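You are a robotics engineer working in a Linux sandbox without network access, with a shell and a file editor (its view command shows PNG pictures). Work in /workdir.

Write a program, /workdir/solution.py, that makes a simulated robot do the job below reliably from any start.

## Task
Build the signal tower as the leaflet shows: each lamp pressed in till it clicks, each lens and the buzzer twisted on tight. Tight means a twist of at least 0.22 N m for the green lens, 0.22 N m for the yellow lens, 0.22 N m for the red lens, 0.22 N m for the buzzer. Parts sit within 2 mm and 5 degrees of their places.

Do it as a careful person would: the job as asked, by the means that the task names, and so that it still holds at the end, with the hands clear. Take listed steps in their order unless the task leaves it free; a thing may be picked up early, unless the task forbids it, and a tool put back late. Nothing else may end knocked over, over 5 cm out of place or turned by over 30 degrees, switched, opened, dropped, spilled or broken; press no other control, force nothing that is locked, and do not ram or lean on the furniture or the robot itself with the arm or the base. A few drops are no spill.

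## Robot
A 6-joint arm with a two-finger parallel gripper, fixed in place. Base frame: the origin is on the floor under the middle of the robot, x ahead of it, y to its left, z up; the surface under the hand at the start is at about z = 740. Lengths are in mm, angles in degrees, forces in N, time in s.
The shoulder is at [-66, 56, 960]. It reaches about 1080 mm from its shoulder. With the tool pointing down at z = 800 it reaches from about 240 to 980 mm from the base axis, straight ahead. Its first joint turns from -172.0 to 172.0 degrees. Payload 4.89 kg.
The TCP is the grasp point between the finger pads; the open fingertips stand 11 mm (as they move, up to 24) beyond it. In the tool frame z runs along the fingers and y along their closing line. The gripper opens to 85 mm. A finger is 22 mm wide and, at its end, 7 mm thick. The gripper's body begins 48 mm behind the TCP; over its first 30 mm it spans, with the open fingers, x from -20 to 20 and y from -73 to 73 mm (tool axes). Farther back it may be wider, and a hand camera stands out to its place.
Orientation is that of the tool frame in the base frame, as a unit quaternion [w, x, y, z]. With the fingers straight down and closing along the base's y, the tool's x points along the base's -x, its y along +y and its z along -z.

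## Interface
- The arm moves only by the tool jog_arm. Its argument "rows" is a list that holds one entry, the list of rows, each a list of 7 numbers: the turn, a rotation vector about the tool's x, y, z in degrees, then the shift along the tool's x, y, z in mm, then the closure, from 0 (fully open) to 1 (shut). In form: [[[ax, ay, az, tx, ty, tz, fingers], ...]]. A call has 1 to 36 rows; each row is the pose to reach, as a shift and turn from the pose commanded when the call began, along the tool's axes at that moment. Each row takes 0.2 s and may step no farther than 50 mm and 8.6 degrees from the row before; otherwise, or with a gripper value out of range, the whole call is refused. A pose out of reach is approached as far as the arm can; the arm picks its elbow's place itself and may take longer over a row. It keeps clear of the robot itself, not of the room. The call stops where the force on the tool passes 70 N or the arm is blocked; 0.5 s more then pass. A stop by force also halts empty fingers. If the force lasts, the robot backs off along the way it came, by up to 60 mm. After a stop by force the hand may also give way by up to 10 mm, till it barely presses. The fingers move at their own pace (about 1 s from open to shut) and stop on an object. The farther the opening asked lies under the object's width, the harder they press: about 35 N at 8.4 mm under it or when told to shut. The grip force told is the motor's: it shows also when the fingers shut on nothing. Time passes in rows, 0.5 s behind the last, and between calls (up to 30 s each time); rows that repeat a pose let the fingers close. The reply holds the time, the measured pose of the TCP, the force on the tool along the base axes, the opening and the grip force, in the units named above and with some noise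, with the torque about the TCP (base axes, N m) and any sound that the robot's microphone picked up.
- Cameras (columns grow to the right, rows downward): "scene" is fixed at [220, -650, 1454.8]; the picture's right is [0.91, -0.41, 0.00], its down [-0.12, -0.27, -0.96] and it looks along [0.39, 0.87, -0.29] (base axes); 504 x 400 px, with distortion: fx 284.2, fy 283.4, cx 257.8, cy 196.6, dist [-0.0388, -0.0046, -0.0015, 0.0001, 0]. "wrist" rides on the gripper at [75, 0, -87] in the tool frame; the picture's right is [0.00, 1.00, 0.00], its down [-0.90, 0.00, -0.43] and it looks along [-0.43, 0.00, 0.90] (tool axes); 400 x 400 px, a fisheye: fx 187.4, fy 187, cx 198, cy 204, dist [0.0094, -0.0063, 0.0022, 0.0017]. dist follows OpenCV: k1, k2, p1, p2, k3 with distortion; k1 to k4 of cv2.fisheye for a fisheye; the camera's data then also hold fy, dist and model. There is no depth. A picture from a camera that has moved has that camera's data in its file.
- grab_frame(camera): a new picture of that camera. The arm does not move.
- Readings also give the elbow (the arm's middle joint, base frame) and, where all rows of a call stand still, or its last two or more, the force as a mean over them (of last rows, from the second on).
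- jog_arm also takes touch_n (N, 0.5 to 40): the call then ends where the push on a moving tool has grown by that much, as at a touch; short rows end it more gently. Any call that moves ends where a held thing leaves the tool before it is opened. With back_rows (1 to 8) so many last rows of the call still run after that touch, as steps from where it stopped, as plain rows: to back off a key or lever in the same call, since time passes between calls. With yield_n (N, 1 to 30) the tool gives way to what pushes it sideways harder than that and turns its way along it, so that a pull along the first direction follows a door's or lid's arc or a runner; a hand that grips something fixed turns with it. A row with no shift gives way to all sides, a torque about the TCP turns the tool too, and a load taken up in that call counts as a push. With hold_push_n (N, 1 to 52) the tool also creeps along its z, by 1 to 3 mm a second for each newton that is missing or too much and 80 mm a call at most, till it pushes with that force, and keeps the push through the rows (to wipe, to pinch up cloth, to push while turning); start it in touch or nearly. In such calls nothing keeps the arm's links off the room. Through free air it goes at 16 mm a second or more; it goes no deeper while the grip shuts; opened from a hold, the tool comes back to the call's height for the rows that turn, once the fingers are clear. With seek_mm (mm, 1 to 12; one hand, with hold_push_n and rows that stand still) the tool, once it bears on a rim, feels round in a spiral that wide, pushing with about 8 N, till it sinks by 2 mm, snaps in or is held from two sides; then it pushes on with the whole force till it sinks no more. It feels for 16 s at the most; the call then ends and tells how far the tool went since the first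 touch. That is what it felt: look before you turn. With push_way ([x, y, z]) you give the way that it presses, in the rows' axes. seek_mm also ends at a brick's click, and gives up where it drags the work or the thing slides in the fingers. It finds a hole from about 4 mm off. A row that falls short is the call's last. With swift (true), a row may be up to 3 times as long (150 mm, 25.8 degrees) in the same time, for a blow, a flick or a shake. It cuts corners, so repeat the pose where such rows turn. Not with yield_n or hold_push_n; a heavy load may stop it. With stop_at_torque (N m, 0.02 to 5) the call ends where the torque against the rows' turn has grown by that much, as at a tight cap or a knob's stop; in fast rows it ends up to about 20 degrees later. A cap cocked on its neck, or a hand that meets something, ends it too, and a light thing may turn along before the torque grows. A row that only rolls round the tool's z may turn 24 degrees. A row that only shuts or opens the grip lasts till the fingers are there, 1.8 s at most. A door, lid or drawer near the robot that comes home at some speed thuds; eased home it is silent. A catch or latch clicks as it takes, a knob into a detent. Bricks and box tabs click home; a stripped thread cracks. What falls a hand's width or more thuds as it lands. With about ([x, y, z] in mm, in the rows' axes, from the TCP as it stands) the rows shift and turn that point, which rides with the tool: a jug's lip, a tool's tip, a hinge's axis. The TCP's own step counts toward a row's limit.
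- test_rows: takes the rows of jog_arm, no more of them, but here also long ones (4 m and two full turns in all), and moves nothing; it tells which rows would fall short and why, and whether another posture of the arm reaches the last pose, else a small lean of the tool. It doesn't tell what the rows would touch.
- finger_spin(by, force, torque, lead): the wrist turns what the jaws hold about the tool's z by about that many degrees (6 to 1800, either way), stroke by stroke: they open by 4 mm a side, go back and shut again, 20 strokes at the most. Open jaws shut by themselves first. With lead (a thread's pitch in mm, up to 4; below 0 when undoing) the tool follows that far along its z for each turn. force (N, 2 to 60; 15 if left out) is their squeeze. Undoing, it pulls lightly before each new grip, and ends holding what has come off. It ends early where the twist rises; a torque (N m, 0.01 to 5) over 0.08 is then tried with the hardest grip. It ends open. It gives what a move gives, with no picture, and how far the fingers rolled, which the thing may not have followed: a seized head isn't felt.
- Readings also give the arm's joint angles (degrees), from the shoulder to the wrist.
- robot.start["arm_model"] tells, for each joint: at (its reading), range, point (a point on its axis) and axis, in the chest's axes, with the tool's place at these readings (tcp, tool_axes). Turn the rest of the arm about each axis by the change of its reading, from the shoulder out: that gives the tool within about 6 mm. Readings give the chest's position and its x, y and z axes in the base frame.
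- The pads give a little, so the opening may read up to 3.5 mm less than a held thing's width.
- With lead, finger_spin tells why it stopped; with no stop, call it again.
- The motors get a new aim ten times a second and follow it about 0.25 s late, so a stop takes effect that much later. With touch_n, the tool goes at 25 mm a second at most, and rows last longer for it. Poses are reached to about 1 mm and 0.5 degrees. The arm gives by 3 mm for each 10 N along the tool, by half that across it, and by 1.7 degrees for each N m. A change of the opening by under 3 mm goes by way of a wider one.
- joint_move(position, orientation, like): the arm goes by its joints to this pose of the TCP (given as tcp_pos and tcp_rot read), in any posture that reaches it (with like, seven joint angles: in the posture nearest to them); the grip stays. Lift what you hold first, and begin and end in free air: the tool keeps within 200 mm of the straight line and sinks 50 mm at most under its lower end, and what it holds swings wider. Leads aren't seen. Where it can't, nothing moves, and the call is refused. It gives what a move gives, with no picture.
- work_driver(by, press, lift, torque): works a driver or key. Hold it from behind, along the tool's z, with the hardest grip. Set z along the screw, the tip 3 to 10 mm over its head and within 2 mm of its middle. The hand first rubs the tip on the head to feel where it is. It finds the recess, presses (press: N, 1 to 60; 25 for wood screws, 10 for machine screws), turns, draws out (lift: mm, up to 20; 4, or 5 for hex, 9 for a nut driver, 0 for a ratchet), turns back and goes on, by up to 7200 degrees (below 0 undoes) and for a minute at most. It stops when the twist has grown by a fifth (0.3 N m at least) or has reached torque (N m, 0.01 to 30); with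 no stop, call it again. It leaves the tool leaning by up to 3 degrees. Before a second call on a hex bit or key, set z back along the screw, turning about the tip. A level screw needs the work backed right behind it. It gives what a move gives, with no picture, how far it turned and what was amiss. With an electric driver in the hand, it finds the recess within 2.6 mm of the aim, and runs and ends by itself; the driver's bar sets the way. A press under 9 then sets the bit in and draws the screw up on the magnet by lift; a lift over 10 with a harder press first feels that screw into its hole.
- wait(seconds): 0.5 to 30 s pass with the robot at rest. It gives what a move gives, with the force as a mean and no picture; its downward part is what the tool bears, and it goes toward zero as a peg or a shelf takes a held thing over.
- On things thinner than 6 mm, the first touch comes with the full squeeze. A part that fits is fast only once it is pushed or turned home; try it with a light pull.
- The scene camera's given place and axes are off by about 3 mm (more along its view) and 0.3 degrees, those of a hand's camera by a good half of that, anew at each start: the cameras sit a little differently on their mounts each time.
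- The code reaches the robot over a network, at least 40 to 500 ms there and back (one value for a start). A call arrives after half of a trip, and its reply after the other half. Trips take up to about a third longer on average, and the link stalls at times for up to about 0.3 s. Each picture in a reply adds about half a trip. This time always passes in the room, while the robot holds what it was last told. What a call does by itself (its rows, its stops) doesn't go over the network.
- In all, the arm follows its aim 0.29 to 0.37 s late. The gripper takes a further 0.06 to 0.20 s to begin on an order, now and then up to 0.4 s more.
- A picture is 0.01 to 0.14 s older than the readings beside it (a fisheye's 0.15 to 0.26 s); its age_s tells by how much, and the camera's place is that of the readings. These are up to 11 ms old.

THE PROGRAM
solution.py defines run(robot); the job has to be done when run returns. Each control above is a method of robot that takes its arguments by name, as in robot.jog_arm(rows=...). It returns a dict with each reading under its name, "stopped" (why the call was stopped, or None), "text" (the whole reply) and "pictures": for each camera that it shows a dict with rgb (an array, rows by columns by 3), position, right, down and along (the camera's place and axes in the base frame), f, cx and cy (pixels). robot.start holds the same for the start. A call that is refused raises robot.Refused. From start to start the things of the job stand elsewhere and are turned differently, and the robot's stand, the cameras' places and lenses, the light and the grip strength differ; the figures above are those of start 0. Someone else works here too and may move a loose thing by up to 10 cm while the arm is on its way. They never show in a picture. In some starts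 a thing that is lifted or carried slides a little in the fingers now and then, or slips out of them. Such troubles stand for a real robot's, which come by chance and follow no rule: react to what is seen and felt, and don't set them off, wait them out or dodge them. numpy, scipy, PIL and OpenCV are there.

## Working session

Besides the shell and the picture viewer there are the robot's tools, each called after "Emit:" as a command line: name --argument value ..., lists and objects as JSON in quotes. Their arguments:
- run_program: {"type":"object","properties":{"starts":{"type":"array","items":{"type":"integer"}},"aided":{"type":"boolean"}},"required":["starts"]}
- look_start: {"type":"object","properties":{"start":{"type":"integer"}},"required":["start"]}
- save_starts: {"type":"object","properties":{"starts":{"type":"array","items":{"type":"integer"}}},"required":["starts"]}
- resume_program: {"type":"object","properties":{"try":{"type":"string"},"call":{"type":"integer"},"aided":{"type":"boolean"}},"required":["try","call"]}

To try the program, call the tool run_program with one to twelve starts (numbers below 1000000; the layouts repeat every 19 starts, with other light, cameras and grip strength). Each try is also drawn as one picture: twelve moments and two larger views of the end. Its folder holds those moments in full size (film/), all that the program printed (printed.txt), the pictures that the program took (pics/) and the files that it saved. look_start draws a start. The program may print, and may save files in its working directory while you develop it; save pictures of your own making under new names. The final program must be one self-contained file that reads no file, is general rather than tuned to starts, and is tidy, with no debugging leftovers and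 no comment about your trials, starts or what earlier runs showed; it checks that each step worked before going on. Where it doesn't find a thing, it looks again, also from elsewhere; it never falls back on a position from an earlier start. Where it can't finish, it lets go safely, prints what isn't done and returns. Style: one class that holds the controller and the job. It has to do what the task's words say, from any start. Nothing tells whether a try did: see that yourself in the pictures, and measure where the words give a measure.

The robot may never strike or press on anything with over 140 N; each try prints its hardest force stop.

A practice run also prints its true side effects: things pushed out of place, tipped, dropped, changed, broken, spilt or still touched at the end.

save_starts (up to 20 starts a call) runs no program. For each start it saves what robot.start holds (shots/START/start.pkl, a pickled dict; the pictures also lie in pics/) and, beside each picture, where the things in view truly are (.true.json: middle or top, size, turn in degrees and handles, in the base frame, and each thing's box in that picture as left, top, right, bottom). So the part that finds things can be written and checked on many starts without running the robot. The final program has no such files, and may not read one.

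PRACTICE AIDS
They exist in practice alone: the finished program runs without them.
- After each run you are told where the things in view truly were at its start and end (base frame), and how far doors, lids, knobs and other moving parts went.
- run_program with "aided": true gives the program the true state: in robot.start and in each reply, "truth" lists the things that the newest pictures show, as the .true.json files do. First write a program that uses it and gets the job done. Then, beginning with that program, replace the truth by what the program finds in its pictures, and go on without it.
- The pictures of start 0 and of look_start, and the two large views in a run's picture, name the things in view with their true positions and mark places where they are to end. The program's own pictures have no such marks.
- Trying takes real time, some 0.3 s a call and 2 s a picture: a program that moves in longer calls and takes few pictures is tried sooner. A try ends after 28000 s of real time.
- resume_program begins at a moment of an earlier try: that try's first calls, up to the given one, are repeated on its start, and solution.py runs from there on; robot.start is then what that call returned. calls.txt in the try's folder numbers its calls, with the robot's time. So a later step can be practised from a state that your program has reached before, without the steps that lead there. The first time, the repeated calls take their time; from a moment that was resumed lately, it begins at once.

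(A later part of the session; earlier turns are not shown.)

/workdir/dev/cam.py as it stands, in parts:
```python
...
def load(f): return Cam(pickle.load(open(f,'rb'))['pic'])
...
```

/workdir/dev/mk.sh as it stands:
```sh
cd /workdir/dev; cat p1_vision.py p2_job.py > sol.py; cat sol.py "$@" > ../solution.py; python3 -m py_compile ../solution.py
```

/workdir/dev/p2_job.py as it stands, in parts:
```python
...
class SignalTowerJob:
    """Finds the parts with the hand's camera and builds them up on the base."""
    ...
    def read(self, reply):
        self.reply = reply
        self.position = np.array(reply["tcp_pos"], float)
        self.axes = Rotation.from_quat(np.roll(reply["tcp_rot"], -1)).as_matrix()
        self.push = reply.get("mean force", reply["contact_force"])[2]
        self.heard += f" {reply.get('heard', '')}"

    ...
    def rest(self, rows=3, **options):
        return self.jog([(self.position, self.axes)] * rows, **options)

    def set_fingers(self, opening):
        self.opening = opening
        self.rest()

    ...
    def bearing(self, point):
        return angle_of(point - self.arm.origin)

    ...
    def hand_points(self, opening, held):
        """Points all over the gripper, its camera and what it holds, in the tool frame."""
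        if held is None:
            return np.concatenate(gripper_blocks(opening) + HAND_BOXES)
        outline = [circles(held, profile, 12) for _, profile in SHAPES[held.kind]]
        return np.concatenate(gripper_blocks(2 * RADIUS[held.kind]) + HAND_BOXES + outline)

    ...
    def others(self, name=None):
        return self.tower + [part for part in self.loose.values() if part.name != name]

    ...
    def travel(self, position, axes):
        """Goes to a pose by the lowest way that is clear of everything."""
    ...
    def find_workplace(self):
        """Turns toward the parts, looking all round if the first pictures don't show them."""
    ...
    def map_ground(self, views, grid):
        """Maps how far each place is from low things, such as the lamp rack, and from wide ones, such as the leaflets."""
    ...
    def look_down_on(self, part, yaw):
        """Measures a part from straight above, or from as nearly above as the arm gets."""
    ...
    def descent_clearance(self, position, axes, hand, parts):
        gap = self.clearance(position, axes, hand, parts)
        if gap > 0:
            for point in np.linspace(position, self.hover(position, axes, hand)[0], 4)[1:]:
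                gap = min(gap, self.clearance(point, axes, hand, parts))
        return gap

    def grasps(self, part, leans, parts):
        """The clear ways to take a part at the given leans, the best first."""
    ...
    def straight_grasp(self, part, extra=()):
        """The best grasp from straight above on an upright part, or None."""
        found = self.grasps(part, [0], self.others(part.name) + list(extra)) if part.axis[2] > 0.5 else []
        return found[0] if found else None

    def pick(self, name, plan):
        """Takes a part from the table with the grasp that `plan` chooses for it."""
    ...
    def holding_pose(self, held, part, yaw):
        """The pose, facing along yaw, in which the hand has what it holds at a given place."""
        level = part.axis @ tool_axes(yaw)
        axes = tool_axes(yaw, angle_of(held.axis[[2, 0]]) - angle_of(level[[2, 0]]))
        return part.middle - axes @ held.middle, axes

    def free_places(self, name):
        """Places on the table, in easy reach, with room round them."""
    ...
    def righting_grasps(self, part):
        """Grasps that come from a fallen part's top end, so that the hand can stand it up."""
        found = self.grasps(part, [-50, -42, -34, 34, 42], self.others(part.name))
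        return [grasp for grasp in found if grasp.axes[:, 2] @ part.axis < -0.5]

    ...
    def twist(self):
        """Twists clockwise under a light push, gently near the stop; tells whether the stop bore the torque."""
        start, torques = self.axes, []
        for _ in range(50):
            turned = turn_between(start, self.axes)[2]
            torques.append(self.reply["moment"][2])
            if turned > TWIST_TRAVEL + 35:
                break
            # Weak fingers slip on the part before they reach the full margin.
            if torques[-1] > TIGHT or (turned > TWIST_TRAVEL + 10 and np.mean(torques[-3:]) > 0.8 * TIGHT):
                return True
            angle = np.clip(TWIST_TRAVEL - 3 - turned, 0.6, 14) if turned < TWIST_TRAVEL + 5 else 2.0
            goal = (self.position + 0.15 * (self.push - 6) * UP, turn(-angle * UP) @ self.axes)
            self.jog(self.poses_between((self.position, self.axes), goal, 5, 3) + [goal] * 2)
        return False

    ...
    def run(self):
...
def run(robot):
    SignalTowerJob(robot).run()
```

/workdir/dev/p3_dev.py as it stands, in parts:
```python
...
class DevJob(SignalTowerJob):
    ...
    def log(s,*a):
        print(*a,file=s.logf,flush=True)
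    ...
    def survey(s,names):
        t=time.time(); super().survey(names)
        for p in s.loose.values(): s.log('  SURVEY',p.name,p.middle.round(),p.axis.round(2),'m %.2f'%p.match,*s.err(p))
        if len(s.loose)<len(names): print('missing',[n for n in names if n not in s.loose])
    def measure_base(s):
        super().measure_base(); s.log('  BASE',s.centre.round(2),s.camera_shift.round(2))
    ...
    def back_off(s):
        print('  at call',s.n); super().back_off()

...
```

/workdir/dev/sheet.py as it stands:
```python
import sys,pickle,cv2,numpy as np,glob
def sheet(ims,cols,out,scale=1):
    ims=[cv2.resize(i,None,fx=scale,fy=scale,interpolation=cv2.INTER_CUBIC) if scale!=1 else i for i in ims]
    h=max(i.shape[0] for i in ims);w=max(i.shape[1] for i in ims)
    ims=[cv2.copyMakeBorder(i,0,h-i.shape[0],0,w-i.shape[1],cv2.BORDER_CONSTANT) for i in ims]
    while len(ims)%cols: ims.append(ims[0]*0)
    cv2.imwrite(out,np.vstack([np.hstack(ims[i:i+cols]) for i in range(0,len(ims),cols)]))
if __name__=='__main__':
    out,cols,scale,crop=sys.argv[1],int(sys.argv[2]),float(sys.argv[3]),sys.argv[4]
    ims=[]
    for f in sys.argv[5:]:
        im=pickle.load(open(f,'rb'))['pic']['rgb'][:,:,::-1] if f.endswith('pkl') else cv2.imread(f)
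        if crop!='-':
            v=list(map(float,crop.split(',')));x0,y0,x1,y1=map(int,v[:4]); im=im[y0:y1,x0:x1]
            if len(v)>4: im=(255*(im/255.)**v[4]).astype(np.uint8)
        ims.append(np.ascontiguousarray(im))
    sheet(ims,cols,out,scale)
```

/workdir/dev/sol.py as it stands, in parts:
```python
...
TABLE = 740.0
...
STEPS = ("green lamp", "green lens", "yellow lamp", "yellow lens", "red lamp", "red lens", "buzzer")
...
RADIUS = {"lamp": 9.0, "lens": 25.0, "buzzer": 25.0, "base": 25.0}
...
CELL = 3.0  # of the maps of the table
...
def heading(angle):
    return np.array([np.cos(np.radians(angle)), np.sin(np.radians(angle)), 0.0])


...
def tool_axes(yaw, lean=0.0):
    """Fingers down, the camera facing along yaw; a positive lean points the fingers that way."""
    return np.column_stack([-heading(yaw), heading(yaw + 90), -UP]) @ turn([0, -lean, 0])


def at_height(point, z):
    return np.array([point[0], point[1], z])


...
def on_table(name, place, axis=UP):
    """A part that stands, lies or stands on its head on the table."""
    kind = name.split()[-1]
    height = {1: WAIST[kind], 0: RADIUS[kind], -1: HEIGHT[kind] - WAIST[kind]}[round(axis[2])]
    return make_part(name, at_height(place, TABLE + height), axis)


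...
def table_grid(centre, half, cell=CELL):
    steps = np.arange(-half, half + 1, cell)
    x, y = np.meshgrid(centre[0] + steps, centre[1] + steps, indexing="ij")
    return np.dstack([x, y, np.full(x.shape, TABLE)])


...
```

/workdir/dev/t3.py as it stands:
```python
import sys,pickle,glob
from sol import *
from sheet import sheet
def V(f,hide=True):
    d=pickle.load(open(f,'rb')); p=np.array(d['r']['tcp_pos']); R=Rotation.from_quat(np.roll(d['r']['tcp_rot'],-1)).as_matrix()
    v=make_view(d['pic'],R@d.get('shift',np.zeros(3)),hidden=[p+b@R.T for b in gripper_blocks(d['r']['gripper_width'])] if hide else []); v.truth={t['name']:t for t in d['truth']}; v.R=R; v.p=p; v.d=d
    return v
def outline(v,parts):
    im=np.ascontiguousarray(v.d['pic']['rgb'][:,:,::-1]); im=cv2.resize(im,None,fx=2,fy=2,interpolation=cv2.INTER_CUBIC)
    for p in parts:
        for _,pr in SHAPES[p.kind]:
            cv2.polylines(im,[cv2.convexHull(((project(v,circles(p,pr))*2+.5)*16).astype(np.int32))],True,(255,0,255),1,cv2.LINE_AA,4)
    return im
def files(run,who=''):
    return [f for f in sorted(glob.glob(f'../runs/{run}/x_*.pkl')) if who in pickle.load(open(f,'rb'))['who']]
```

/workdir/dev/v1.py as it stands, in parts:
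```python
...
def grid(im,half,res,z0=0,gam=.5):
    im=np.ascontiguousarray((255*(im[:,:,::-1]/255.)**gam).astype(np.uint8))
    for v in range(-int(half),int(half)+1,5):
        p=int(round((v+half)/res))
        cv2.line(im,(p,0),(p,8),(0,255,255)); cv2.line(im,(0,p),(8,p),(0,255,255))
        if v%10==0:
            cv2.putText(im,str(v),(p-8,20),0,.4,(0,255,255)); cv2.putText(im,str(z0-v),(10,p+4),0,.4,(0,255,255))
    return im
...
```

```bash
cd /workdir/dev; sed -i 's/if turned > TWIST_TRAVEL + 35:/if turned > TWIST_TRAVEL + 65:/; s/        for _ in range(50):/        for _ in range(60):/' p2_job.py; sh mk.sh p3_dev.py; cat > rep.py <<'E'
import sys,re,glob,numpy as np
for d in sorted(sum([glob.glob(f'/workdir/runs/{a}*') for a in sys.argv[1:]],[]),key=lambda d:(d.split('_start')[0],int(d.split('_start')[1]))):
    L=open(d+'/log.txt').read().split('\n'); out=[]
    for i,l in enumerate(L):
        m=re.search(r'HELD (.*) true-est \[(.*)\] tilt (\d+) est (\S+)',l)
        if m:
            e=np.array(m[2].split(),float)
            if np.abs(e).max()>1.5 or abs(int(m[3])-float(m[4]))>2.5: out.append(l[:130])
        if 'NOFIT' in l: out.append(L[i-1].split()[0]+l[:130])
        if 'sank' in l or 'since the first' in l: out.append('seek@'+l.split()[0])
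    tq=[re.search(r' M (\S+)',L[i-1])[1] for i,l in enumerate(L) if i and ' twist<' in L[i-1] and ' twist<' not in l]
    ms=[float(re.search(r' m (\S+)',l)[1]) for l in L if l.startswith('  FIT')]; ss=[float(re.search(r' m (\S+)',l)[1]) for l in L if l.startswith('  SURVEY')]
    g=[float(m[1]) for l in L for m in [re.search(r' w \S+ (\S+)',l)] if m]
    print(d.split('/')[-1],'tq',*tq,'grip',max(g),'minfit',min(ms,default=0),'minsurvey',min(ss,default=0))
    for o in out[:12]: print('    ',o)
E
```

```text
(no output)
```

Emit:
run_program --starts '[0,1,3,4,5,6,7,8,9,15]' --aided true

```text
start 0: the program ran to its end; ended at 456 s after 258 calls; force stops 0; side effects: none; picture: runs/017_start0/film.png
truly, at the start (base frame, mm): green lamp middle [470.0, 698.0, 758.0], turned 17.0 degrees; green lens middle [316.0, 723.0, 769.0], turned -56.0 degrees; yellow lamp middle [223.0, 730.0, 758.0], turned 48.0 degrees; yellow lens middle [466.0, 578.0, 769.0], turned 26.0 degrees; red lamp middle [62.0, 589.0, 758.0], turned 120.0 degrees; red lens middle [295.0, 532.0, 769.0], turned 154.0 degrees; buzzer middle [459.0, 450.0, 754.0], turned -50.0 degrees
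truly, at the end (base frame, mm): green lens middle [365.0, 678.0, 844.0], turned -135.0 degrees; yellow lens middle [365.0, 678.0, 892.0], turned 26.0 degrees; red lens middle [365.0, 678.0, 941.0], turned 129.0 degrees; buzzer middle [365.0, 678.0, 974.0], turned -57.0 degrees; signal tower leaflet middle [297.0, 883.0, 873.0], turned -3.0 degrees
Trouble: the green lens isn't where it was.
  at call 37
Trouble: the yellow lens doesn't go down over its neck.
  at call 123
set down yellow lens at call 125
The signal tower is built.
cpu 17

start 1: the program ran to its end; ended at 440 s after 232 calls; force stops 0; side effects: none; picture: runs/017_start1/film.png
truly, at the start (base frame, mm): green lamp middle [431.0, 742.0, 758.0], turned -123.0 degrees; green lens middle [680.0, 449.0, 769.0], turned 108.0 degrees; yellow lamp middle [794.0, 631.0, 758.0], turned -102.0 degrees; yellow lens middle [688.0, 801.0, 769.0], turned 95.0 degrees; red lamp middle [480.0, 534.0, 758.0], turned -30.0 degrees; red lens middle [768.0, 513.0, 769.0], turned 49.0 degrees; buzzer middle [587.0, 504.0, 754.0], turned 98.0 degrees
truly, at the end (base frame, mm): green lens middle [678.0, 535.0, 844.0], turned 78.0 degrees; yellow lens middle [678.0, 535.0, 892.0], turned -1.0 degrees; red lens middle [678.0, 535.0, 941.0], turned 26.0 degrees; buzzer middle [678.0, 535.0, 974.0], turned 70.0 degrees; signal tower leaflet middle [937.0, 535.0, 873.0], turned -90.0 degrees
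set down yellow lamp at call 28
set down yellow lens at call 44
The signal tower is built.
cpu 12

start 3: the program ran to its end; ended at 246 s after 96 calls; force stops 0; side effects: none; picture: runs/017_start3/film.png
truly, at the start (base frame, mm): green lamp middle [408.0, 487.0, 758.0], turned -141.0 degrees; green lens middle [481.0, 460.0, 769.0], turned -50.0 degrees; yellow lens middle [316.0, 481.0, 769.0], turned -65.0 degrees; red lamp middle [440.0, 565.0, 758.0], turned 98.0 degrees; red lens middle [358.0, 713.0, 769.0], turned 105.0 degrees; buzzer middle [587.0, 683.0, 754.0], turned 58.0 degrees
truly, at the end (base frame, mm): green lamp middle [408.0, 487.0, 758.0], turned -141.0 degrees; green lens middle [481.0, 460.0, 769.0], turned -50.0 degrees; yellow lamp middle [188.0, 694.0, 758.0], turned 79.0 degrees; yellow lens middle [316.0, 481.0, 769.0], turned -65.0 degrees; red lamp middle [440.0, 565.0, 758.0], turned 98.0 degrees; red lens middle [358.0, 713.0, 769.0], turned 105.0 degrees; buzzer middle [587.0, 683.0, 754.0], turned 58.0 degrees; signal tower leaflet middle [344.0, 868.0, 873.0], turned -1.0 degrees
Trouble: the yellow lamp isn't where it should be.
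  at call 24
Trouble: the yellow lamp isn't where it should be.
  at call 36
Trouble: the yellow lamp isn't where it should be.
  at call 48
Trouble: the yellow lamp isn't where it should be.
  at call 60
Trouble: the yellow lamp isn't where it should be.
  at call 72
Trouble: the yellow lamp isn't where it should be.
  at call 84
Trouble: the yellow lamp isn't where it should be.
Not done: green lamp, green lens, yellow lamp, yellow lens, red lamp, red lens, buzzer
cpu 36

start 4: the program ran to its end; ended at 411 s after 227 calls; force stops 0; side effects: none; picture: runs/017_start4/film.png
truly, at the start (base frame, mm): green lamp middle [517.0, 474.0, 758.0], turned -34.0 degrees; green lens middle [634.0, 270.0, 769.0], turned -3.0 degrees; yellow lamp middle [708.0, 562.0, 758.0], turned 69.0 degrees; yellow lens middle [372.0, 665.0, 769.0], turned -172.0 degrees; red lamp middle [653.0, 735.0, 758.0], turned 70.0 degrees; red lens middle [592.0, 419.0, 769.0], turned 9.0 degrees; buzzer middle [658.0, 642.0, 754.0], turned 156.0 degrees
truly, at the end (base frame, mm): green lens middle [628.0, 535.0, 844.0], turned -10.0 degrees; yellow lens middle [628.0, 535.0, 892.0], turned 141.0 degrees; red lens middle [628.0, 535.0, 941.0], turned -11.0 degrees; buzzer middle [628.0, 535.0, 974.0], turned 127.0 degrees; signal tower leaflet middle [851.0, 481.0, 873.0], turned -90.0 degrees
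set down red lamp at call 30
set down buzzer at call 45
The signal tower is built.
cpu 14

start 5: the program ran to its end; ended at 406 s after 206 calls; force stops 0; side effects: none; picture: runs/017_start5/film.png
truly, at the start (base frame, mm): green lamp middle [666.0, 477.0, 758.0], turned 168.0 degrees; green lens middle [691.0, 305.0, 769.0], turned -170.0 degrees; yellow lamp middle [520.0, 639.0, 758.0], turned -178.0 degrees; yellow lens middle [583.0, 761.0, 769.0], turned -85.0 degrees; red lamp middle [788.0, 627.0, 758.0], turned 46.0 degrees; red lens middle [751.0, 459.0, 769.0], turned 106.0 degrees; buzzer middle [527.0, 526.0, 754.0], turned 151.0 degrees
truly, at the end (base frame, mm): green lens middle [728.0, 535.0, 844.0], turned 148.0 degrees; yellow lens middle [728.0, 535.0, 892.0], turned -97.0 degrees; red lens middle [728.0, 535.0, 941.0], turned 53.0 degrees; buzzer middle [728.0, 535.0, 974.0], turned 117.0 degrees; signal tower leaflet middle [981.0, 548.0, 873.0], turned -90.0 degrees
set down yellow lens at call 27
set down red lamp at call 42
The signal tower is built.
cpu 14

start 6: the program ran to its end; ended at 378 s after 212 calls; force stops 0; side effects: none; picture: runs/017_start6/film.png
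truly, at the start (base frame, mm): green lamp middle [508.0, 607.0, 758.0], turned -135.0 degrees; green lens middle [615.0, 317.0, 769.0], turned 137.0 degrees; yellow lamp middle [541.0, 423.0, 758.0], turned 146.0 degrees; yellow lens middle [416.0, 574.0, 769.0], turned -58.0 degrees; red lamp middle [508.0, 504.0, 758.0], turned 101.0 degrees; red lens middle [653.0, 577.0, 769.0], turned -168.0 degrees; buzzer middle [404.0, 322.0, 754.0], turned -8.0 degrees
truly, at the end (base frame, mm): green lens middle [628.0, 435.0, 844.0], turned 120.0 degrees; yellow lens middle [628.0, 435.0, 892.0], turned -104.0 degrees; red lens middle [628.0, 435.0, 941.0], turned 160.0 degrees; buzzer middle [628.0, 435.0, 974.0], turned -53.0 degrees; signal tower leaflet middle [820.0, 554.0, 873.0], turned -87.0 degrees
The signal tower is built.
cpu 11

start 7: the program ran to its end; ended at 338 s after 188 calls; force stops 0; side effects: none; picture: runs/017_start7/film.png
truly, at the start (base frame, mm): green lamp middle [734.0, 495.0, 758.0], turned -28.0 degrees; green lens middle [673.0, 210.0, 769.0], turned 176.0 degrees; yellow lamp middle [613.0, 352.0, 758.0], turned -7.0 degrees; yellow lens middle [555.0, 317.0, 769.0], turned 80.0 degrees; red lamp middle [781.0, 411.0, 758.0], turned -178.0 degrees; red lens middle [497.0, 552.0, 769.0], turned 2.0 degrees; buzzer middle [744.0, 189.0, 754.0], turned -90.0 degrees
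truly, at the end (base frame, mm): green lens middle [678.0, 385.0, 844.0], turned 164.0 degrees; yellow lens middle [678.0, 385.0, 892.0], turned 55.0 degrees; red lamp middle [678.0, 385.0, 930.0], turned 166.0 degrees; red lens middle [426.0, 259.0, 769.0], turned 175.0 degrees; dirty element middle [608.0, -55.0, 754.0], turned 90.0 degrees
Trouble: the red lens left the fingers.
  at call 146
set down red lens at call 164
Trouble: there is no room for the red lens.
  at call 164
set down red lens at call 166
Trouble: there is no room for the red lens.
  at call 166
Trouble: the red lens left the fingers.
  at call 167
set down red lens at call 184
Trouble: there is no room for the red lens.
  at call 184
set down red lens at call 186
Trouble: there is no room for the red lens.
  at call 186
Trouble: the red lens left the fingers.
Not done: red lens, buzzer
cpu 15

start 8: the program ran to its end; ended at 418 s after 191 calls; force stops 0; side effects: none; picture: runs/017_start8/film.png
truly, at the start (base frame, mm): green lamp middle [500.0, 493.0, 758.0], turned 10.0 degrees; green lens middle [270.0, 542.0, 769.0], turned -114.0 degrees; yellow lamp middle [186.0, 691.0, 758.0], turned 97.0 degrees; yellow lens middle [345.0, 700.0, 769.0], turned 62.0 degrees; red lamp middle [371.0, 459.0, 758.0], turned 138.0 degrees; red lens middle [350.0, 317.0, 769.0], turned 82.0 degrees; buzzer middle [615.0, 292.0, 754.0], turned -96.0 degrees; dirty element middle [716.0, 214.0, 754.0], turned 135.0 degrees
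truly, at the end (base frame, mm): green lens middle [455.0, 575.0, 844.0], turned -153.0 degrees; yellow lens middle [455.0, 575.0, 892.0], turned 25.0 degrees; red lens middle [455.0, 575.0, 941.0], turned 65.0 degrees; buzzer middle [455.0, 575.0, 974.0], turned -93.0 degrees; signal tower leaflet middle [670.0, 632.0, 873.0], turned -41.0 degrees
The signal tower is built.
cpu 10

start 9: the program ran to its end; ended at 545 s after 288 calls; force stops 0; side effects: none; picture: runs/017_start9/film.png
truly, at the start (base frame, mm): green lamp middle [813.0, 674.0, 758.0], turned 30.0 degrees; green lens middle [738.0, 600.0, 769.0], turned 150.0 degrees; yellow lamp middle [521.0, 581.0, 758.0], turned 56.0 degrees; yellow lens middle [728.0, 728.0, 769.0], turned 91.0 degrees; red lamp middle [468.0, 607.0, 758.0], turned 0.0 degrees; red lens middle [599.0, 460.0, 769.0], turned -63.0 degrees; buzzer middle [755.0, 442.0, 754.0], turned 110.0 degrees; dirty element middle [608.0, 95.0, 754.0], turned 90.0 degrees; baffle nut middle [668.0, -25.0, 831.0], turned -90.0 degrees; filter bowl middle [668.0, -25.0, 826.0], turned -90.0 degrees; bowl guard middle [668.0, -25.0, 814.0], turned -90.0 degrees
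truly, at the end (base frame, mm): green lens middle [678.0, 535.0, 844.0], turned 120.0 degrees; yellow lens middle [678.0, 535.0, 892.0], turned 179.0 degrees; red lens middle [678.0, 535.0, 941.0], turned -88.0 degrees; buzzer middle [678.0, 535.0, 974.0], turned 94.0 degrees; signal tower leaflet middle [936.0, 535.0, 873.0], turned -90.0 degrees
set down green lamp at call 34
Trouble: the yellow lens isn't where it should be.
  at call 44
set down green lens at call 61
set down yellow lens at call 75
Trouble: the green lens doesn't go down over its neck.
  at call 114
set down green lens at call 116
The signal tower is built.
cpu 23

start 15: the program ran to its end; ended at 374 s after 197 calls; force stops 0; side effects: none; picture: runs/017_start15/film.png
truly, at the start (base frame, mm): green lamp middle [225.0, -560.0, 758.0], turned -38.0 degrees; green lens middle [315.0, -508.0, 769.0], turned 74.0 degrees; yellow lamp middle [218.0, -788.0, 758.0], turned -2.0 degrees; yellow lens middle [143.0, -555.0, 769.0], turned -7.0 degrees; red lamp middle [523.0, -636.0, 758.0], turned -168.0 degrees; red lens middle [360.0, -728.0, 769.0], turned 144.0 degrees; buzzer middle [140.0, -700.0, 754.0], turned -47.0 degrees; dirty element middle [-205.0, -608.0, 754.0], turned 0.0 degrees
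truly, at the end (base frame, mm): green lens middle [235.0, -678.0, 844.0], turned 37.0 degrees; yellow lens middle [235.0, -678.0, 892.0], turned -25.0 degrees; red lens middle [235.0, -678.0, 941.0], turned 111.0 degrees; buzzer middle [235.0, -678.0, 974.0], turned -48.0 degrees; signal tower leaflet middle [235.0, -937.0, 873.0], turned 180.0 degrees
The signal tower is built.
cpu 11
```

```bash
cd /workdir/dev; python3 rep.py 017
```

```text
017_start0 tq 0.76 0.57 0.54 0.52 grip 35.4 minfit 0.83 minsurvey 0.84
     36  NOFIT green lens [323.23 720.98 766.  ] d 4.4 m 0.00 [66.2 21.   0. ] 0
     seek@122
     126 PIC set_down<back_off HELD yellow lens true-est [0.6 0.1 3.3] tilt 0 est 0.2
     seek@211
     238 PIC twist_on HELD buzzer true-est [ 1.7  0.  -0.3] tilt 0 est 0.1
017_start1 tq 0.43 0.51 0.38 0.36 grip 25.5 minfit 0.82 minsurvey 0.82
     seek@175
017_start3 tq grip 0.2 minfit 0.89 minsurvey 0.85
017_start4 tq 0.58 0.5 0.53 0.54 grip 32.6 minfit 0.78 minsurvey 0.81
017_start5 tq 0.37 0.35 0.36 0.36 grip 33.3 minfit 0.79 minsurvey 0.83
     43 PIC set_down<bring_to_hand HELD red lamp true-est [0.1 0.2 3.8] tilt 0 est 0.3
     seek@190
017_start6 tq 0.51 0.43 0.54 0.6 grip 40.6 minfit 0.81 minsurvey 0.83
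     seek@152
017_start7 tq 0.4 0.51 grip 22.4 minfit 0.87 minsurvey 0.86
     127 PIC press_in HELD red lamp true-est [-0.9 -0.2  3.1] tilt 0 est 0.2
017_start8 tq 0.55 0.42 0.36 0.46 grip 29.5 minfit 0.8 minsurvey 0.8
017_start9 tq 0.46 0.37 0.5 0.51 grip 35.4 minfit 0.69 minsurvey 0.8
     43  NOFIT yellow lens [728.36 727.51 766.  ] d 0.4 m 0.60 [ 0.4 -0.5  0. ] 0
     92 PIC press_in HELD green lamp true-est [-0.6  0.8  2.4] tilt 0 est 0.2
     109 PIC twist_on HELD green lens true-est [-1.  -0.2  5.6] tilt 0 est 0.4
     seek@113
     117 PIC set_down<back_off HELD green lens true-est [-1.1  0.5  6.2] tilt 0 est 0.1
     135 PIC pick HELD green lens true-est [-1.6 -0.4 -0. ] tilt 0 est 0.0
     seek@144
     215 PIC pick HELD red lamp true-est [-1.7 -0.5 -0.5] tilt 0 est 0.3
     217 PIC press_in HELD red lamp true-est [-1.6  0.5 -0.4] tilt 1 est 0.4
     seek@223
017_start15 tq 0.48 0.48 0.53 0.37 grip 32.1 minfit 0.82 minsurvey 0.83
     163 PIC pick HELD buzzer true-est [ 2.  -0.1 -0. ] tilt 0 est 0.1
     165 PIC twist_on HELD buzzer true-est [ 2.1 -0.  -0.2] tilt 0 est 0.1
```

```bash
cd /workdir; cat > dev/lg.sh <<'E'
awk -v a=$2 -v b=$3 '/^[0-9]/{n=$1} n>=a&&n<=b' /workdir/runs/$1/log.txt | sed -E "s/'stopped': .stopped in row ([0-9]+): (.{28})[^}]*/\1 \2/" | cut -c1-${4:-150}
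E
sh dev/lg.sh 017_start3 17 24; echo; sh dev/lg.sh 017_start7 138 188
```

```text
17 PIC measure_base 
  FIT base [414.63 628.34 800.  ] d 1.5 m 0.97
18 t45 travel<measure_base [340.1, 641.0, 877.5] y170.2 l0.1 F [0.0, -0.3, 0.2] M 0.0 w 85.5 0.0 
19 PIC measure_base 
  FIT base [414.22 629.02 800.  ] d 0.8 m 0.96
  BASE [413.96 628.26 740.  ] [-0.2   0.64  0.  ]
20 t52 travel<look_down_on [199.0, 769.5, 840.5] y79.9 l0.2 F [-0.1, 0.1, 0.2] M 0.02 w 35.4 0.0 
21 PIC look_down_on<pick 
  FIT yellow lamp [186.85 693.36 752.5 ] d 2.9 m 0.98 [-1.1 -0.6  0.5] 0
22 t56 travel<pick [185.9, 687.0, 840.7] y79.5 l34.9 F [-0.2, -0.1, 0.6] M 0.05 w 35.4 0.0 
23 PIC check_in_place<pick 
  FIT yellow lamp [188.35 701.6  752.5 ] d 8.4 m 0.90 [0.4 7.6 0.5] 0
24 t58 set_fingers<back_off [185.9, 687.0, 840.6] y79.5 l34.9 F [0.0, 0.1, -0.1] M 0.01 w 51.1 0.1 

138 PIC check_in_place<pick 
  FIT red lens [496.52 552.84 766.  ] d 1.1 m 0.97 [-0.5  0.8  0. ] 0
139 t240 pick [497.5, 551.0, 782.0] y51.4 l0.3 F [0.3, 0.4, -0.2] M 0.02 w 67.9 0.0 
140 t242 settle<pick [494.6, 551.2, 784.3] y51.4 l0.3 F [-0.5, 0.2, 0.0] M 0.02 w 67.9 0.1 
141 t243 settle<pick [495.9, 551.8, 784.2] y51.4 l0.3 F [-0.1, 0.2, 0.0] M 0.0 w 67.9 0.0 
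142 PIC check_in_place<pick 
  FIT red lens [496.85 553.41 766.  ] d 1.8 m 0.97 [-0.2  1.4  0. ] 0
143 t245 set_fingers<pick [496.2, 552.0, 784.4] y51.4 l0.3 F [0.0, 0.2, -0.1] M 0.01 w 49.7 21.6 
144 PIC pick HELD red lens true-est [-1.5 -0.1 -0. ] tilt 0 est 0.2
145 t250 travel<twist_on [672.7, 387.3, 1021.4] y51.9 l1.7 F [-8.8, 7.8, 13.8] M 0.05 w 14.5 16.1 {23 the held thing left the tool}
146 t253 set_fingers<back_off [674.2, 386.5, 1023.8] y51.9 l1.7 F [0.0, -0.2, 0.1] M 0.01 w 29.9 0.0 {'heard': 'thud, thud'}
147 t255 back_off [673.4, 387.9, 1064.9] y52.1 l0.9 F [0.0, -0.3, 0.1] M 0.01 w 29.9 0.0 
148 t259 travel<survey [766.7, 276.6, 1074.2] y53.2 l7.1 F [-0.1, -0.1, 0.2] M 0.01 w 85.2 0.0 
149 PIC survey 
150 t262 travel<survey [570.8, 318.6, 1101.3] y31.7 l25.5 F [-0.3, 0.1, 0.1] M 0.0 w 85.2 0.1 
151 PIC survey 
152 t266 travel<survey [621.9, 513.1, 1072.6] y10.8 l7.5 F [0.2, 0.1, 0.2] M -0.01 w 85.2 0.1 
153 PIC survey 
  SURVEY buzzer [744. 188. 754.] [0. 0. 1.] m 0.96 [-0.2 -1.1  0. ] 0
  SURVEY red lens [426. 258. 772.] [ 0.  0. -1.] m 0.95 [-0.5 -0.4  0. ] 180
154 t274 travel<look_down_on [486.0, 302.6, 839.9] y34.9 l0.2 F [-0.1, -0.3, -0.1] M 0.01 w 68.5 0.0 
155 PIC look_down_on<pick 
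  FIT red lens [425.2  257.12 772.  ] d 0.6 m 0.96 [-0.8 -0.9  0. ] 180
156 t277 travel<pick [428.9, 259.8, 836.7] y35.3 l35.1 F [-0.2, -0.2, -0.1] M -0.01 w 68.5 0.1 
157 PIC check_in_place<pick 
  FIT red lens [426.42 257.78 772.  ] d 1.4 m 0.97 [ 0.4 -0.2  0. ] 180
158 t281 pick<bring_to_hand [427.6, 260.5, 780.2] y35.3 l35.1 F [0.1, 0.2, 0.1] M -0.02 w 68.5 0.0 
159 t282 settle<pick [431.0, 260.0, 780.2] y35.3 l35.1 F [-0.2, 0.2, -0.1] M 0.01 w 68.5 0.1 
160 t283 settle<pick [430.3, 260.4, 779.4] y35.3 l35.0 F [-0.1, 0.2, 0.4] M -0.01 w 68.5 0.1 
161 PIC check_in_place<pick 
  FIT red lens [425.96 257.32 772.  ] d 0.8 m 0.98 [-0.  -0.7  0. ] 180
162 t285 set_fingers<pick [430.3, 260.5, 779.5] y35.2 l35.0 F [-0.1, 0.2, 0.1] M -0.02 w 49.9 21.5 
163 PIC pick<bring_to_hand HELD red lens true-est [-0.9  0.4 -0.7] tilt 180 est 179.9
164 t288 back_off [430.5, 260.2, 792.1] y35.2 l35.0 F [0.2, 0.1, -0.6] M -0.02 w 49.9 21.4 
165 t290 back_off [431.1, 260.7, 841.2] y35.2 l35.0 F [-0.0, -0.4, -0.4] M 0.01 w 49.9 21.2 
166 t293 back_off [430.8, 260.7, 854.3] y35.2 l35.0 F [-0.3, -0.0, -0.0] M -0.03 w 0.0 16.6 {8 the held thing left the tool}
167 t294 set_fingers<back_off [430.8, 260.7, 854.3] y35.2 l35.0 F [0.0, -0.2, 0.0] M 0.02 w 14.8 0.0 
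168 t296 back_off [430.3, 261.0, 904.1] y35.2 l35.0 F [-0.2, 0.2, 0.4] M -0.01 w 14.8 0.0 
169 t302 travel<survey [767.2, 277.0, 1074.2] y53.2 l7.6 F [0.3, -0.0, 0.3] M 0.02 w 85.1 0.1 
170 PIC survey 
171 t306 travel<survey [571.3, 319.7, 1102.1] y31.9 l24.9 F [-0.2, -0.2, -0.1] M -0.01 w 85.1 0.0 
172 PIC survey 
173 t310 travel<survey [621.5, 511.0, 1073.8] y10.9 l7.6 F [0.0, 0.2, -0.0] M 0.0 w 85.1 0.0 
174 PIC survey 
  SURVEY buzzer [744. 188. 754.] [0. 0. 1.] m 0.96 [-0.1 -1.   0. ] 0
  SURVEY red lens [426. 259. 772.] [ 0.  0. -1.] m 0.94 [-0.5  0.   0. ] 180
175 t317 travel<look_down_on [484.4, 305.2, 841.6] y34.9 l0.1 F [-0.1, 0.2, -0.1] M -0.02 w 68.2 0.2 
176 PIC look_down_on<pick 
  FIT red lens [426.5  258.56 772.  ] d 0.4 m 0.96 [-0.5 -0.4  0. ] 180
177 t320 travel<pick [433.4, 261.0, 834.2] y35.2 l35.2 F [-0.5, -0.1, -0.0] M 0.02 w 68.2 0.0 
178 PIC check_in_place<pick 
  FIT red lens [427.52 259.25 772.  ] d 1.2 m 0.97 [0.5 0.2 0. ] 180
179 t324 pick<bring_to_hand [430.9, 262.6, 779.1] y35.5 l34.9 F [0.3, 0.1, -0.0] M -0.02 w 68.2 0.1 
180 t325 settle<pick [430.4, 261.6, 780.3] y35.5 l34.9 F [0.0, -0.0, 0.1] M -0.01 w 68.2 0.1 
181 PIC check_in_place<pick 
  FIT red lens [427.1  259.22 772.  ] d 0.9 m 0.98 [0.1 0.2 0. ] 180
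182 t327 set_fingers<pick [430.5, 261.7, 780.3] y35.5 l34.9 F [0.0, 0.1, -0.0] M 0.01 w 49.9 21.6 
183 PIC pick<bring_to_hand HELD red lens true-est [-0.5 -0.2 -0.4] tilt 180 est 179.9
184 t329 back_off [430.9, 260.9, 792.6] y35.5 l34.9 F [0.0, 0.0, -0.3] M -0.01 w 49.9 21.4 
185 t331 back_off [430.9, 260.5, 842.5] y35.5 l34.9 F [-0.1, -0.1, -0.5] M 0.01 w 49.9 21.6 
186 t334 back_off [430.4, 260.6, 854.1] y35.5 l34.9 F [-0.2, 0.2, -0.4] M 0.04 w 49.9 21.6 
187 t336 back_off [429.8, 261.2, 905.2] y35.5 l34.9 F [-0.1, -0.1, 0.3] M -0.02 w 0.0 16.5 {7 the held thing left the tool}
188 t338  [429.6, 260.3, 946.1] y35.5 l34.9 F [-0.3, -0.3, 0.4] M -0.02 w 0.0 17.5 
```

```bash
cd /workdir/runs; ls 017_start3/x_02* 017_start7/x_1[4-8]* | tr '\n' ' '; python3 ../dev/sheet.py ../view/a.png 4 0.8 - 017_start3/x_01[89].pkl 017_start3/x_02[0-3].pkl 017_start9/x_043.pkl $(ls 017_start7/x_1[4-6]*.pkl | tail -8)
```

```text
017_start3/x_021.pkl 017_start3/x_023.pkl 017_start3/x_027.pkl 017_start3/x_029.pkl 017_start7/x_142.pkl 017_start7/x_144.pkl 017_start7/x_149.pkl 017_start7/x_151.pkl 017_start7/x_153.pkl 017_start7/x_155.pkl 017_start7/x_157.pkl 017_start7/x_161.pkl 017_start7/x_163.pkl 017_start7/x_170.pkl 017_start7/x_172.pkl 017_start7/x_174.pkl 017_start7/x_176.pkl 017_start7/x_178.pkl 017_start7/x_181.pkl 017_start7/x_183.pkl 
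```

View /workdir/view/a.png

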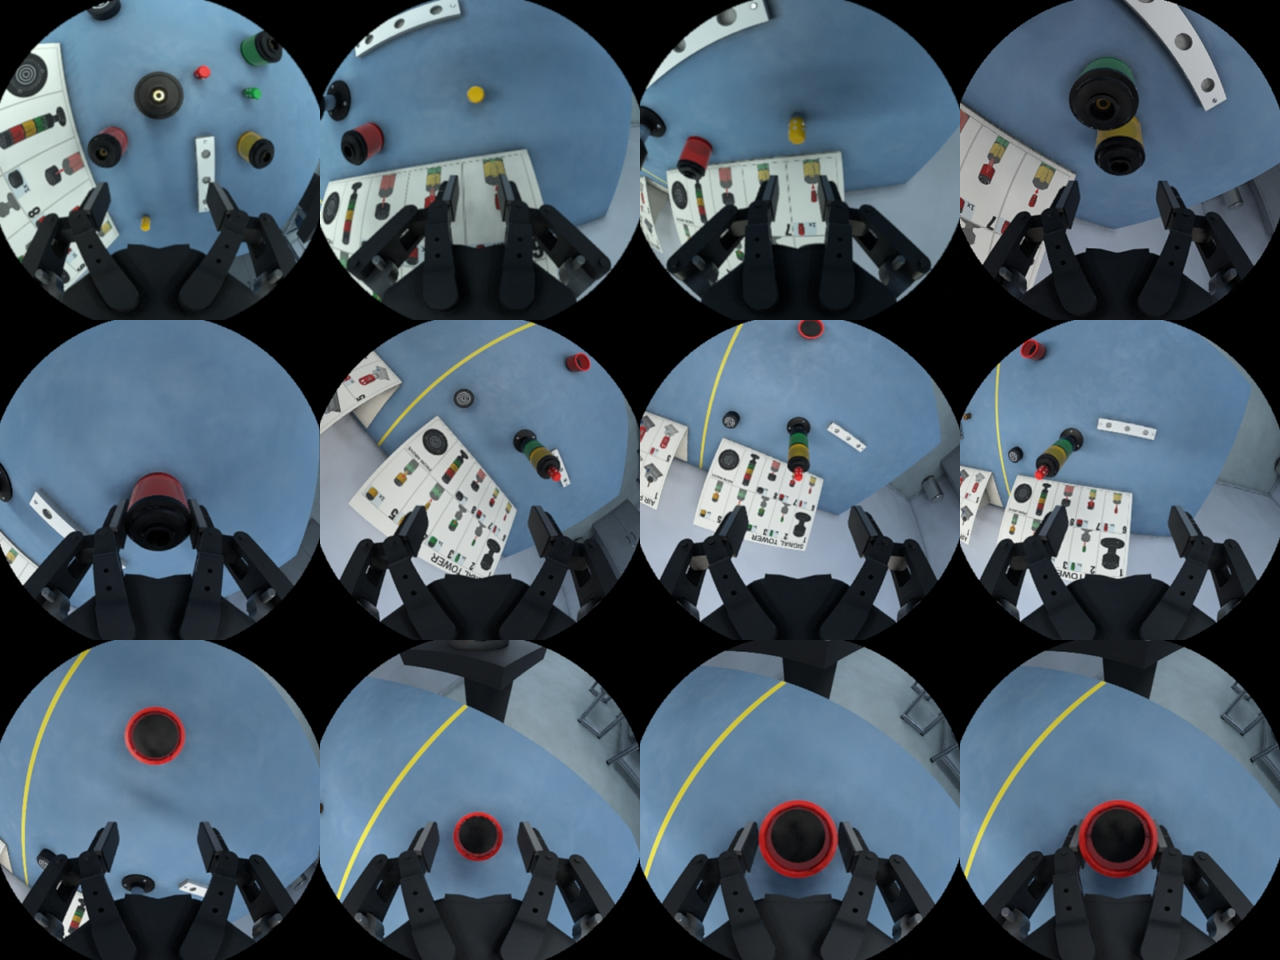

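```bash
cd /workdir/dev; cat > off.py <<'E'
from t3 import *
import os,time
def job_at(run,call):
    """offline job with the state at a picture"""
    start=pickle.load(open('../shots/%d/start.pkl'%(int(run.split('start')[1])%19),'rb'))
    j=SignalTowerJob(SimpleNamespace(start=start,Refused=KeyError))
    fs=[f for f in files(run,'survey') if int(f[-7:-4])<=call][-3:]
    vs=[V(f) for f in fs]; v=V(f'../runs/{run}/x_{call:03d}.pkl'); d=v.d
    j.read(d['r']); j.held=d['held']; j.camera_shift=d['shift']
    j.tower=[p for p in d['others'] if p.kind=='base' or p.foot[2]>810]; j.loose={p.name:p for p in d['others'] if not(p.kind=='base' or p.foot[2]>810)}
    j.centre=j.tower[0].foot; j.map_ground(vs,table_grid(j.centre,600)); j.v=v; j.vs=vs
    return j
def groundim(j):
    g=j.ground; im=np.full(g.to_low.shape+(3,),255,np.uint8); im[g.to_low<0]=(0,160,255); im[g.to_tall<0]=(90,90,90)
    for p in j.others(): cv2.circle(im,tuple(((p.middle-g.grid[0,0])[[1,0]]/CELL).astype(int).tolist()),int(RADIUS[p.kind]/CELL),(255,0,0),-1)
    return np.ascontiguousarray(im[::-1,::-1])
E
python3 - <<'E'
from off import *
j=job_at('017_start7',163); print(j.held); print(j.free_places('red lens'))
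hand=j.hand_points(68,None)
for place in j.free_places('red lens')[:1]:
  for yaw in j.bearing(place)+np.arange(-150,151,30):
    part=on_table('red lens',place,-heading(yaw)); pose=j.holding_pose(j.held,part,yaw)
    print(round(yaw),pose[0].round(),j.descent_clearance(*pose,hand,j.others()),len(j.righting_grasps(part)))
k=job_at('017_start3',21); print(k.straight_grasp(k.loose['yellow lamp']))
sheet([groundim(j),groundim(k)]+[cls_ for cls_ in [v.d['pic']['rgb'][:,:,::-1] for v in k.vs]],3,'../view/a.png')
E
```

```text
namespace(name='red lens', kind='lens', colour='red', middle=array([0.70236961, 0.        , 9.64982267]), axis=array([-0.5737824 , -0.        ,  0.81900779]), foot=array([ 15.62071198,   0.        , -11.64437985]))
[array([629.34725408, 264.39844549, 740.        ]), array([557.34725408, 336.39844549, 740.        ]), array([533.34725408, 408.39844549, 740.        ]), array([557.34725408, 264.39844549, 740.        ]), array([509.34725408, 480.39844549, 740.        ])]
-125 [625. 258. 759.] -240.3500266153327 0
-95 [629. 257. 759.] -182.0248633768191 0
-65 [633. 258. 759.] -500.0 2
-35 [635. 260. 759.] -500.0 5
-5 [637. 264. 759.] -500.0 0
25 [636. 268. 759.] -500.0 0
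55 [634. 271. 759.] -500.0 0
85 [630. 272. 759.] -500.0 0
115 [626. 271. 759.] -500.0 5
145 [623. 269. 759.] -233.9821948019702 4
175 [622. 265. 759.] -500.0 3
None
```

View /workdir/view/a.png

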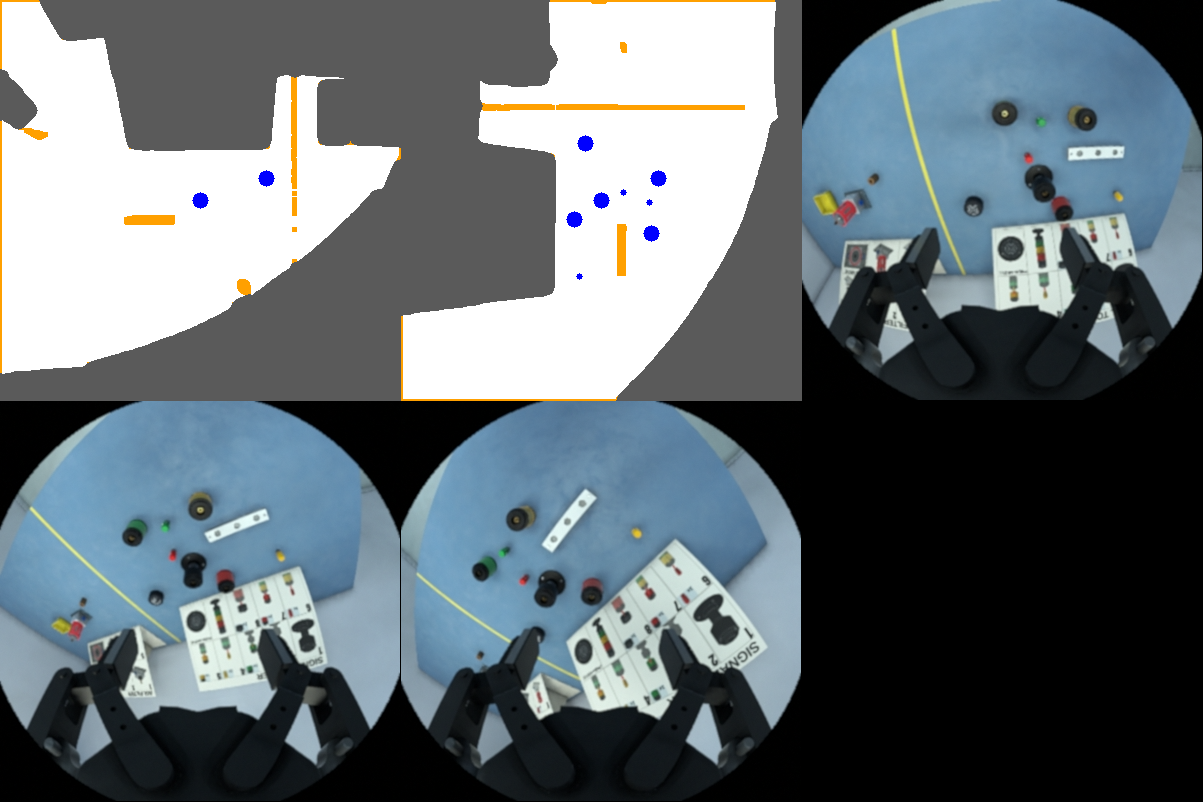

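```bash
cd /workdir/dev; cat > e10.py <<'E'

def run(robot):
    j=DevJob(robot); j.find_workplace(); j.survey(list(STEPS)+['base']); j.measure_base()
    rng=np.random.default_rng(int(abs(robot.start['tcp_pos'][0])*10))
    b=j.bearing(j.centre)
    for i,name in enumerate(STEPS):
        try:
            lean=-55 if name=='buzzer' else -30
            plan=lambda p:(j.grasps(p,[lean],j.others(p.name)) or j.grasps(p,[0,15,25,35],j.others(p.name)) or [None])[0]
            if not plan(j.loose[name]) or not j.pick(name,plan): continue
            place=j.free_places(name)[0]
            ax=tool_axes(j.bearing(place)+rng.uniform(-40,40),rng.choice([40,75]) if name=='buzzer' else rng.uniform(30,60))
            j.travel(at_height(place,TABLE+130),ax)
            j.held=None; j.set_fingers(85); j.rest(10); j.loose[name]=on_table(name,place,heading(0))
        except RuntimeError as e: print(name,e); j.held=None; j.back_off()
    j.survey(list(STEPS))
    for name in STEPS:
        t=j.truth.get(name)
        if not t: continue
        print(name,t['centre'],t['tilt'],'|',(j.loose[name].middle.round(),j.loose[name].axis.round(1),round(float(j.loose[name].match),2)) if name in j.loose else None)
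    T=dict(j.truth)
    for name in STEPS:
        if name in T:
            try: j.look_down_on(j.loose.get(name) or on_table(name,T[name]['centre']),b)
            except RuntimeError as e: print(e)
E
sh mk.sh p3_dev.py e10.py
```

```text
(no output)
```

Emit:
run_program --starts '[2,6,8]' --aided true

```text
start 2: the program ran to its end; ended at 300 s after 119 calls; force stops 0; side effects: none; picture: runs/018_start2/film.png
truly, at the start (base frame, mm): green lamp middle [454.0, 428.0, 758.0], turned 39.0 degrees; green lens middle [627.0, 289.0, 769.0], turned 161.0 degrees; yellow lamp middle [603.0, 211.0, 758.0], turned -106.0 degrees; yellow lens middle [630.0, 474.0, 769.0], turned 76.0 degrees; red lamp middle [630.0, 645.0, 758.0], turned -157.0 degrees; red lens middle [507.0, 352.0, 769.0], turned 179.0 degrees; buzzer middle [517.0, 435.0, 754.0], turned 6.0 degrees; dirty element middle [558.0, -55.0, 754.0], turned 90.0 degrees; baffle nut middle [618.0, -175.0, 831.0], turned -90.0 degrees; filter bowl middle [618.0, -175.0, 826.0], turned -90.0 degrees; signal tower leaflet middle [811.0, 457.0, 873.0], turned -95.0 degrees
truly, at the end (base frame, mm): 
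buzzer the hand touched something on its way down to the buzzer
  at call 100
missing ['yellow lens']

start 6: the program ran to its end; ended at 328 s after 139 calls; force stops 0; side effects: none; picture: runs/018_start6/film.png
truly, at the start (base frame, mm): green lamp middle [508.0, 607.0, 758.0], turned -135.0 degrees; green lens middle [615.0, 317.0, 769.0], turned 137.0 degrees; yellow lamp middle [541.0, 423.0, 758.0], turned 146.0 degrees; yellow lens middle [416.0, 574.0, 769.0], turned -58.0 degrees; red lamp middle [508.0, 504.0, 758.0], turned 101.0 degrees; red lens middle [653.0, 577.0, 769.0], turned -168.0 degrees; buzzer middle [404.0, 322.0, 754.0], turned -8.0 degrees
truly, at the end (base frame, mm): green lamp middle [451.0, 455.0, 749.0], turned 164.0 degrees; green lens middle [665.0, 306.0, 765.0], turned 93.0 degrees; yellow lamp middle [532.0, 368.0, 749.0], turned 126.0 degrees; yellow lens middle [398.0, 570.0, 769.0], turned -32.0 degrees; red lamp middle [611.0, 358.0, 758.0], turned 153.0 degrees; red lens middle [206.0, 446.0, 765.0], turned 116.0 degrees; buzzer middle [404.0, 323.0, 754.0], turned -8.0 degrees; signal tower leaflet middle [820.0, 554.0, 873.0], turned -87.0 degrees; dirty element middle [558.0, -5.0, 754.0], turned 90.0 degrees
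buzzer there is no clear way for the hand
  at call 106
green lamp [451.0, 455.0, 749.0] 90 | (array([448., 450., 749.]), array([-0.3, -1. ,  0. ]), 0.94)
green lens [665.0, 306.0, 765.0] 90 | (array([667., 307., 765.]), array([-1., -0.,  0.]), 0.93)
yellow lamp [532.0, 368.0, 749.0] 90 | (array([527., 365., 749.]), array([-0.8, -0.6,  0. ]), 0.88)
yellow lens [398.0, 570.0, 769.0] 180 | (array([398., 571., 772.]), array([ 0.,  0., -1.]), 0.94)
red lamp [611.0, 358.0, 758.0] 180 | (array([613., 357., 752.]), array([ 0.,  0., -1.]), 0.89)
red lens [206.0, 446.0, 765.0] 90 | (array([204., 446., 765.]), array([0.9, 0.5, 0. ]), 0.94)
buzzer [404.0, 323.0, 754.0] 0 | (array([404., 323., 754.]), array([0., 0., 1.]), 0.97)

start 8: the program crashed; ended at 306 s after 117 calls; force stops 0; side effects: none; picture: runs/018_start8/film.png
truly, at the start (base frame, mm): green lamp middle [500.0, 493.0, 758.0], turned 10.0 degrees; green lens middle [270.0, 542.0, 769.0], turned -114.0 degrees; yellow lamp middle [186.0, 691.0, 758.0], turned 97.0 degrees; yellow lens middle [345.0, 700.0, 769.0], turned 62.0 degrees; red lamp middle [371.0, 459.0, 758.0], turned 138.0 degrees; red lens middle [350.0, 317.0, 769.0], turned 82.0 degrees; buzzer middle [615.0, 292.0, 754.0], turned -96.0 degrees; dirty element middle [716.0, 214.0, 754.0], turned 135.0 degrees
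truly, at the end (base frame, mm): green lamp middle [554.0, 469.0, 749.0], turned -76.0 degrees; green lens middle [269.0, 353.0, 765.0], turned 175.0 degrees; yellow lamp middle [588.0, 332.0, 749.0], turned -31.0 degrees; yellow lens middle [420.0, 647.0, 765.0], turned -128.0 degrees; red lamp middle [635.0, 359.0, 749.0], turned 87.0 degrees; red lens middle [350.0, 317.0, 769.0], turned 82.0 degrees; buzzer middle [615.0, 292.0, 754.0], turned -96.0 degrees
red lens there is no clear way for the hand
  at call 89
buzzer there is no clear way for the hand
  at call 99
Traceback (most recent call last):
  File "solution.py", line 1041, in run
    j.survey(list(STEPS))
    ~~~~~~~~^^^^^^^^^^^^^
  File "solution.py", line 1009, in survey
    t=time.time(); super().survey(names)
                   ~~~~~~~~~~~~~~^^^^^^^
  File "solution.py", line 644, in survey
    self.travel(self.drawn_in(camera - axes @ CAMERA, axes), axes)
    ~~~~~~~~~~~^^^^^^^^^^^^^^^^^^^^^^^^^^^^^^^^^^^^^^^^^^^^^^^^^^^
  File "solution.py", line 575, in travel
    raise RuntimeError("the hand fell short of its goal")
RuntimeError: the hand fell short of its goal
```

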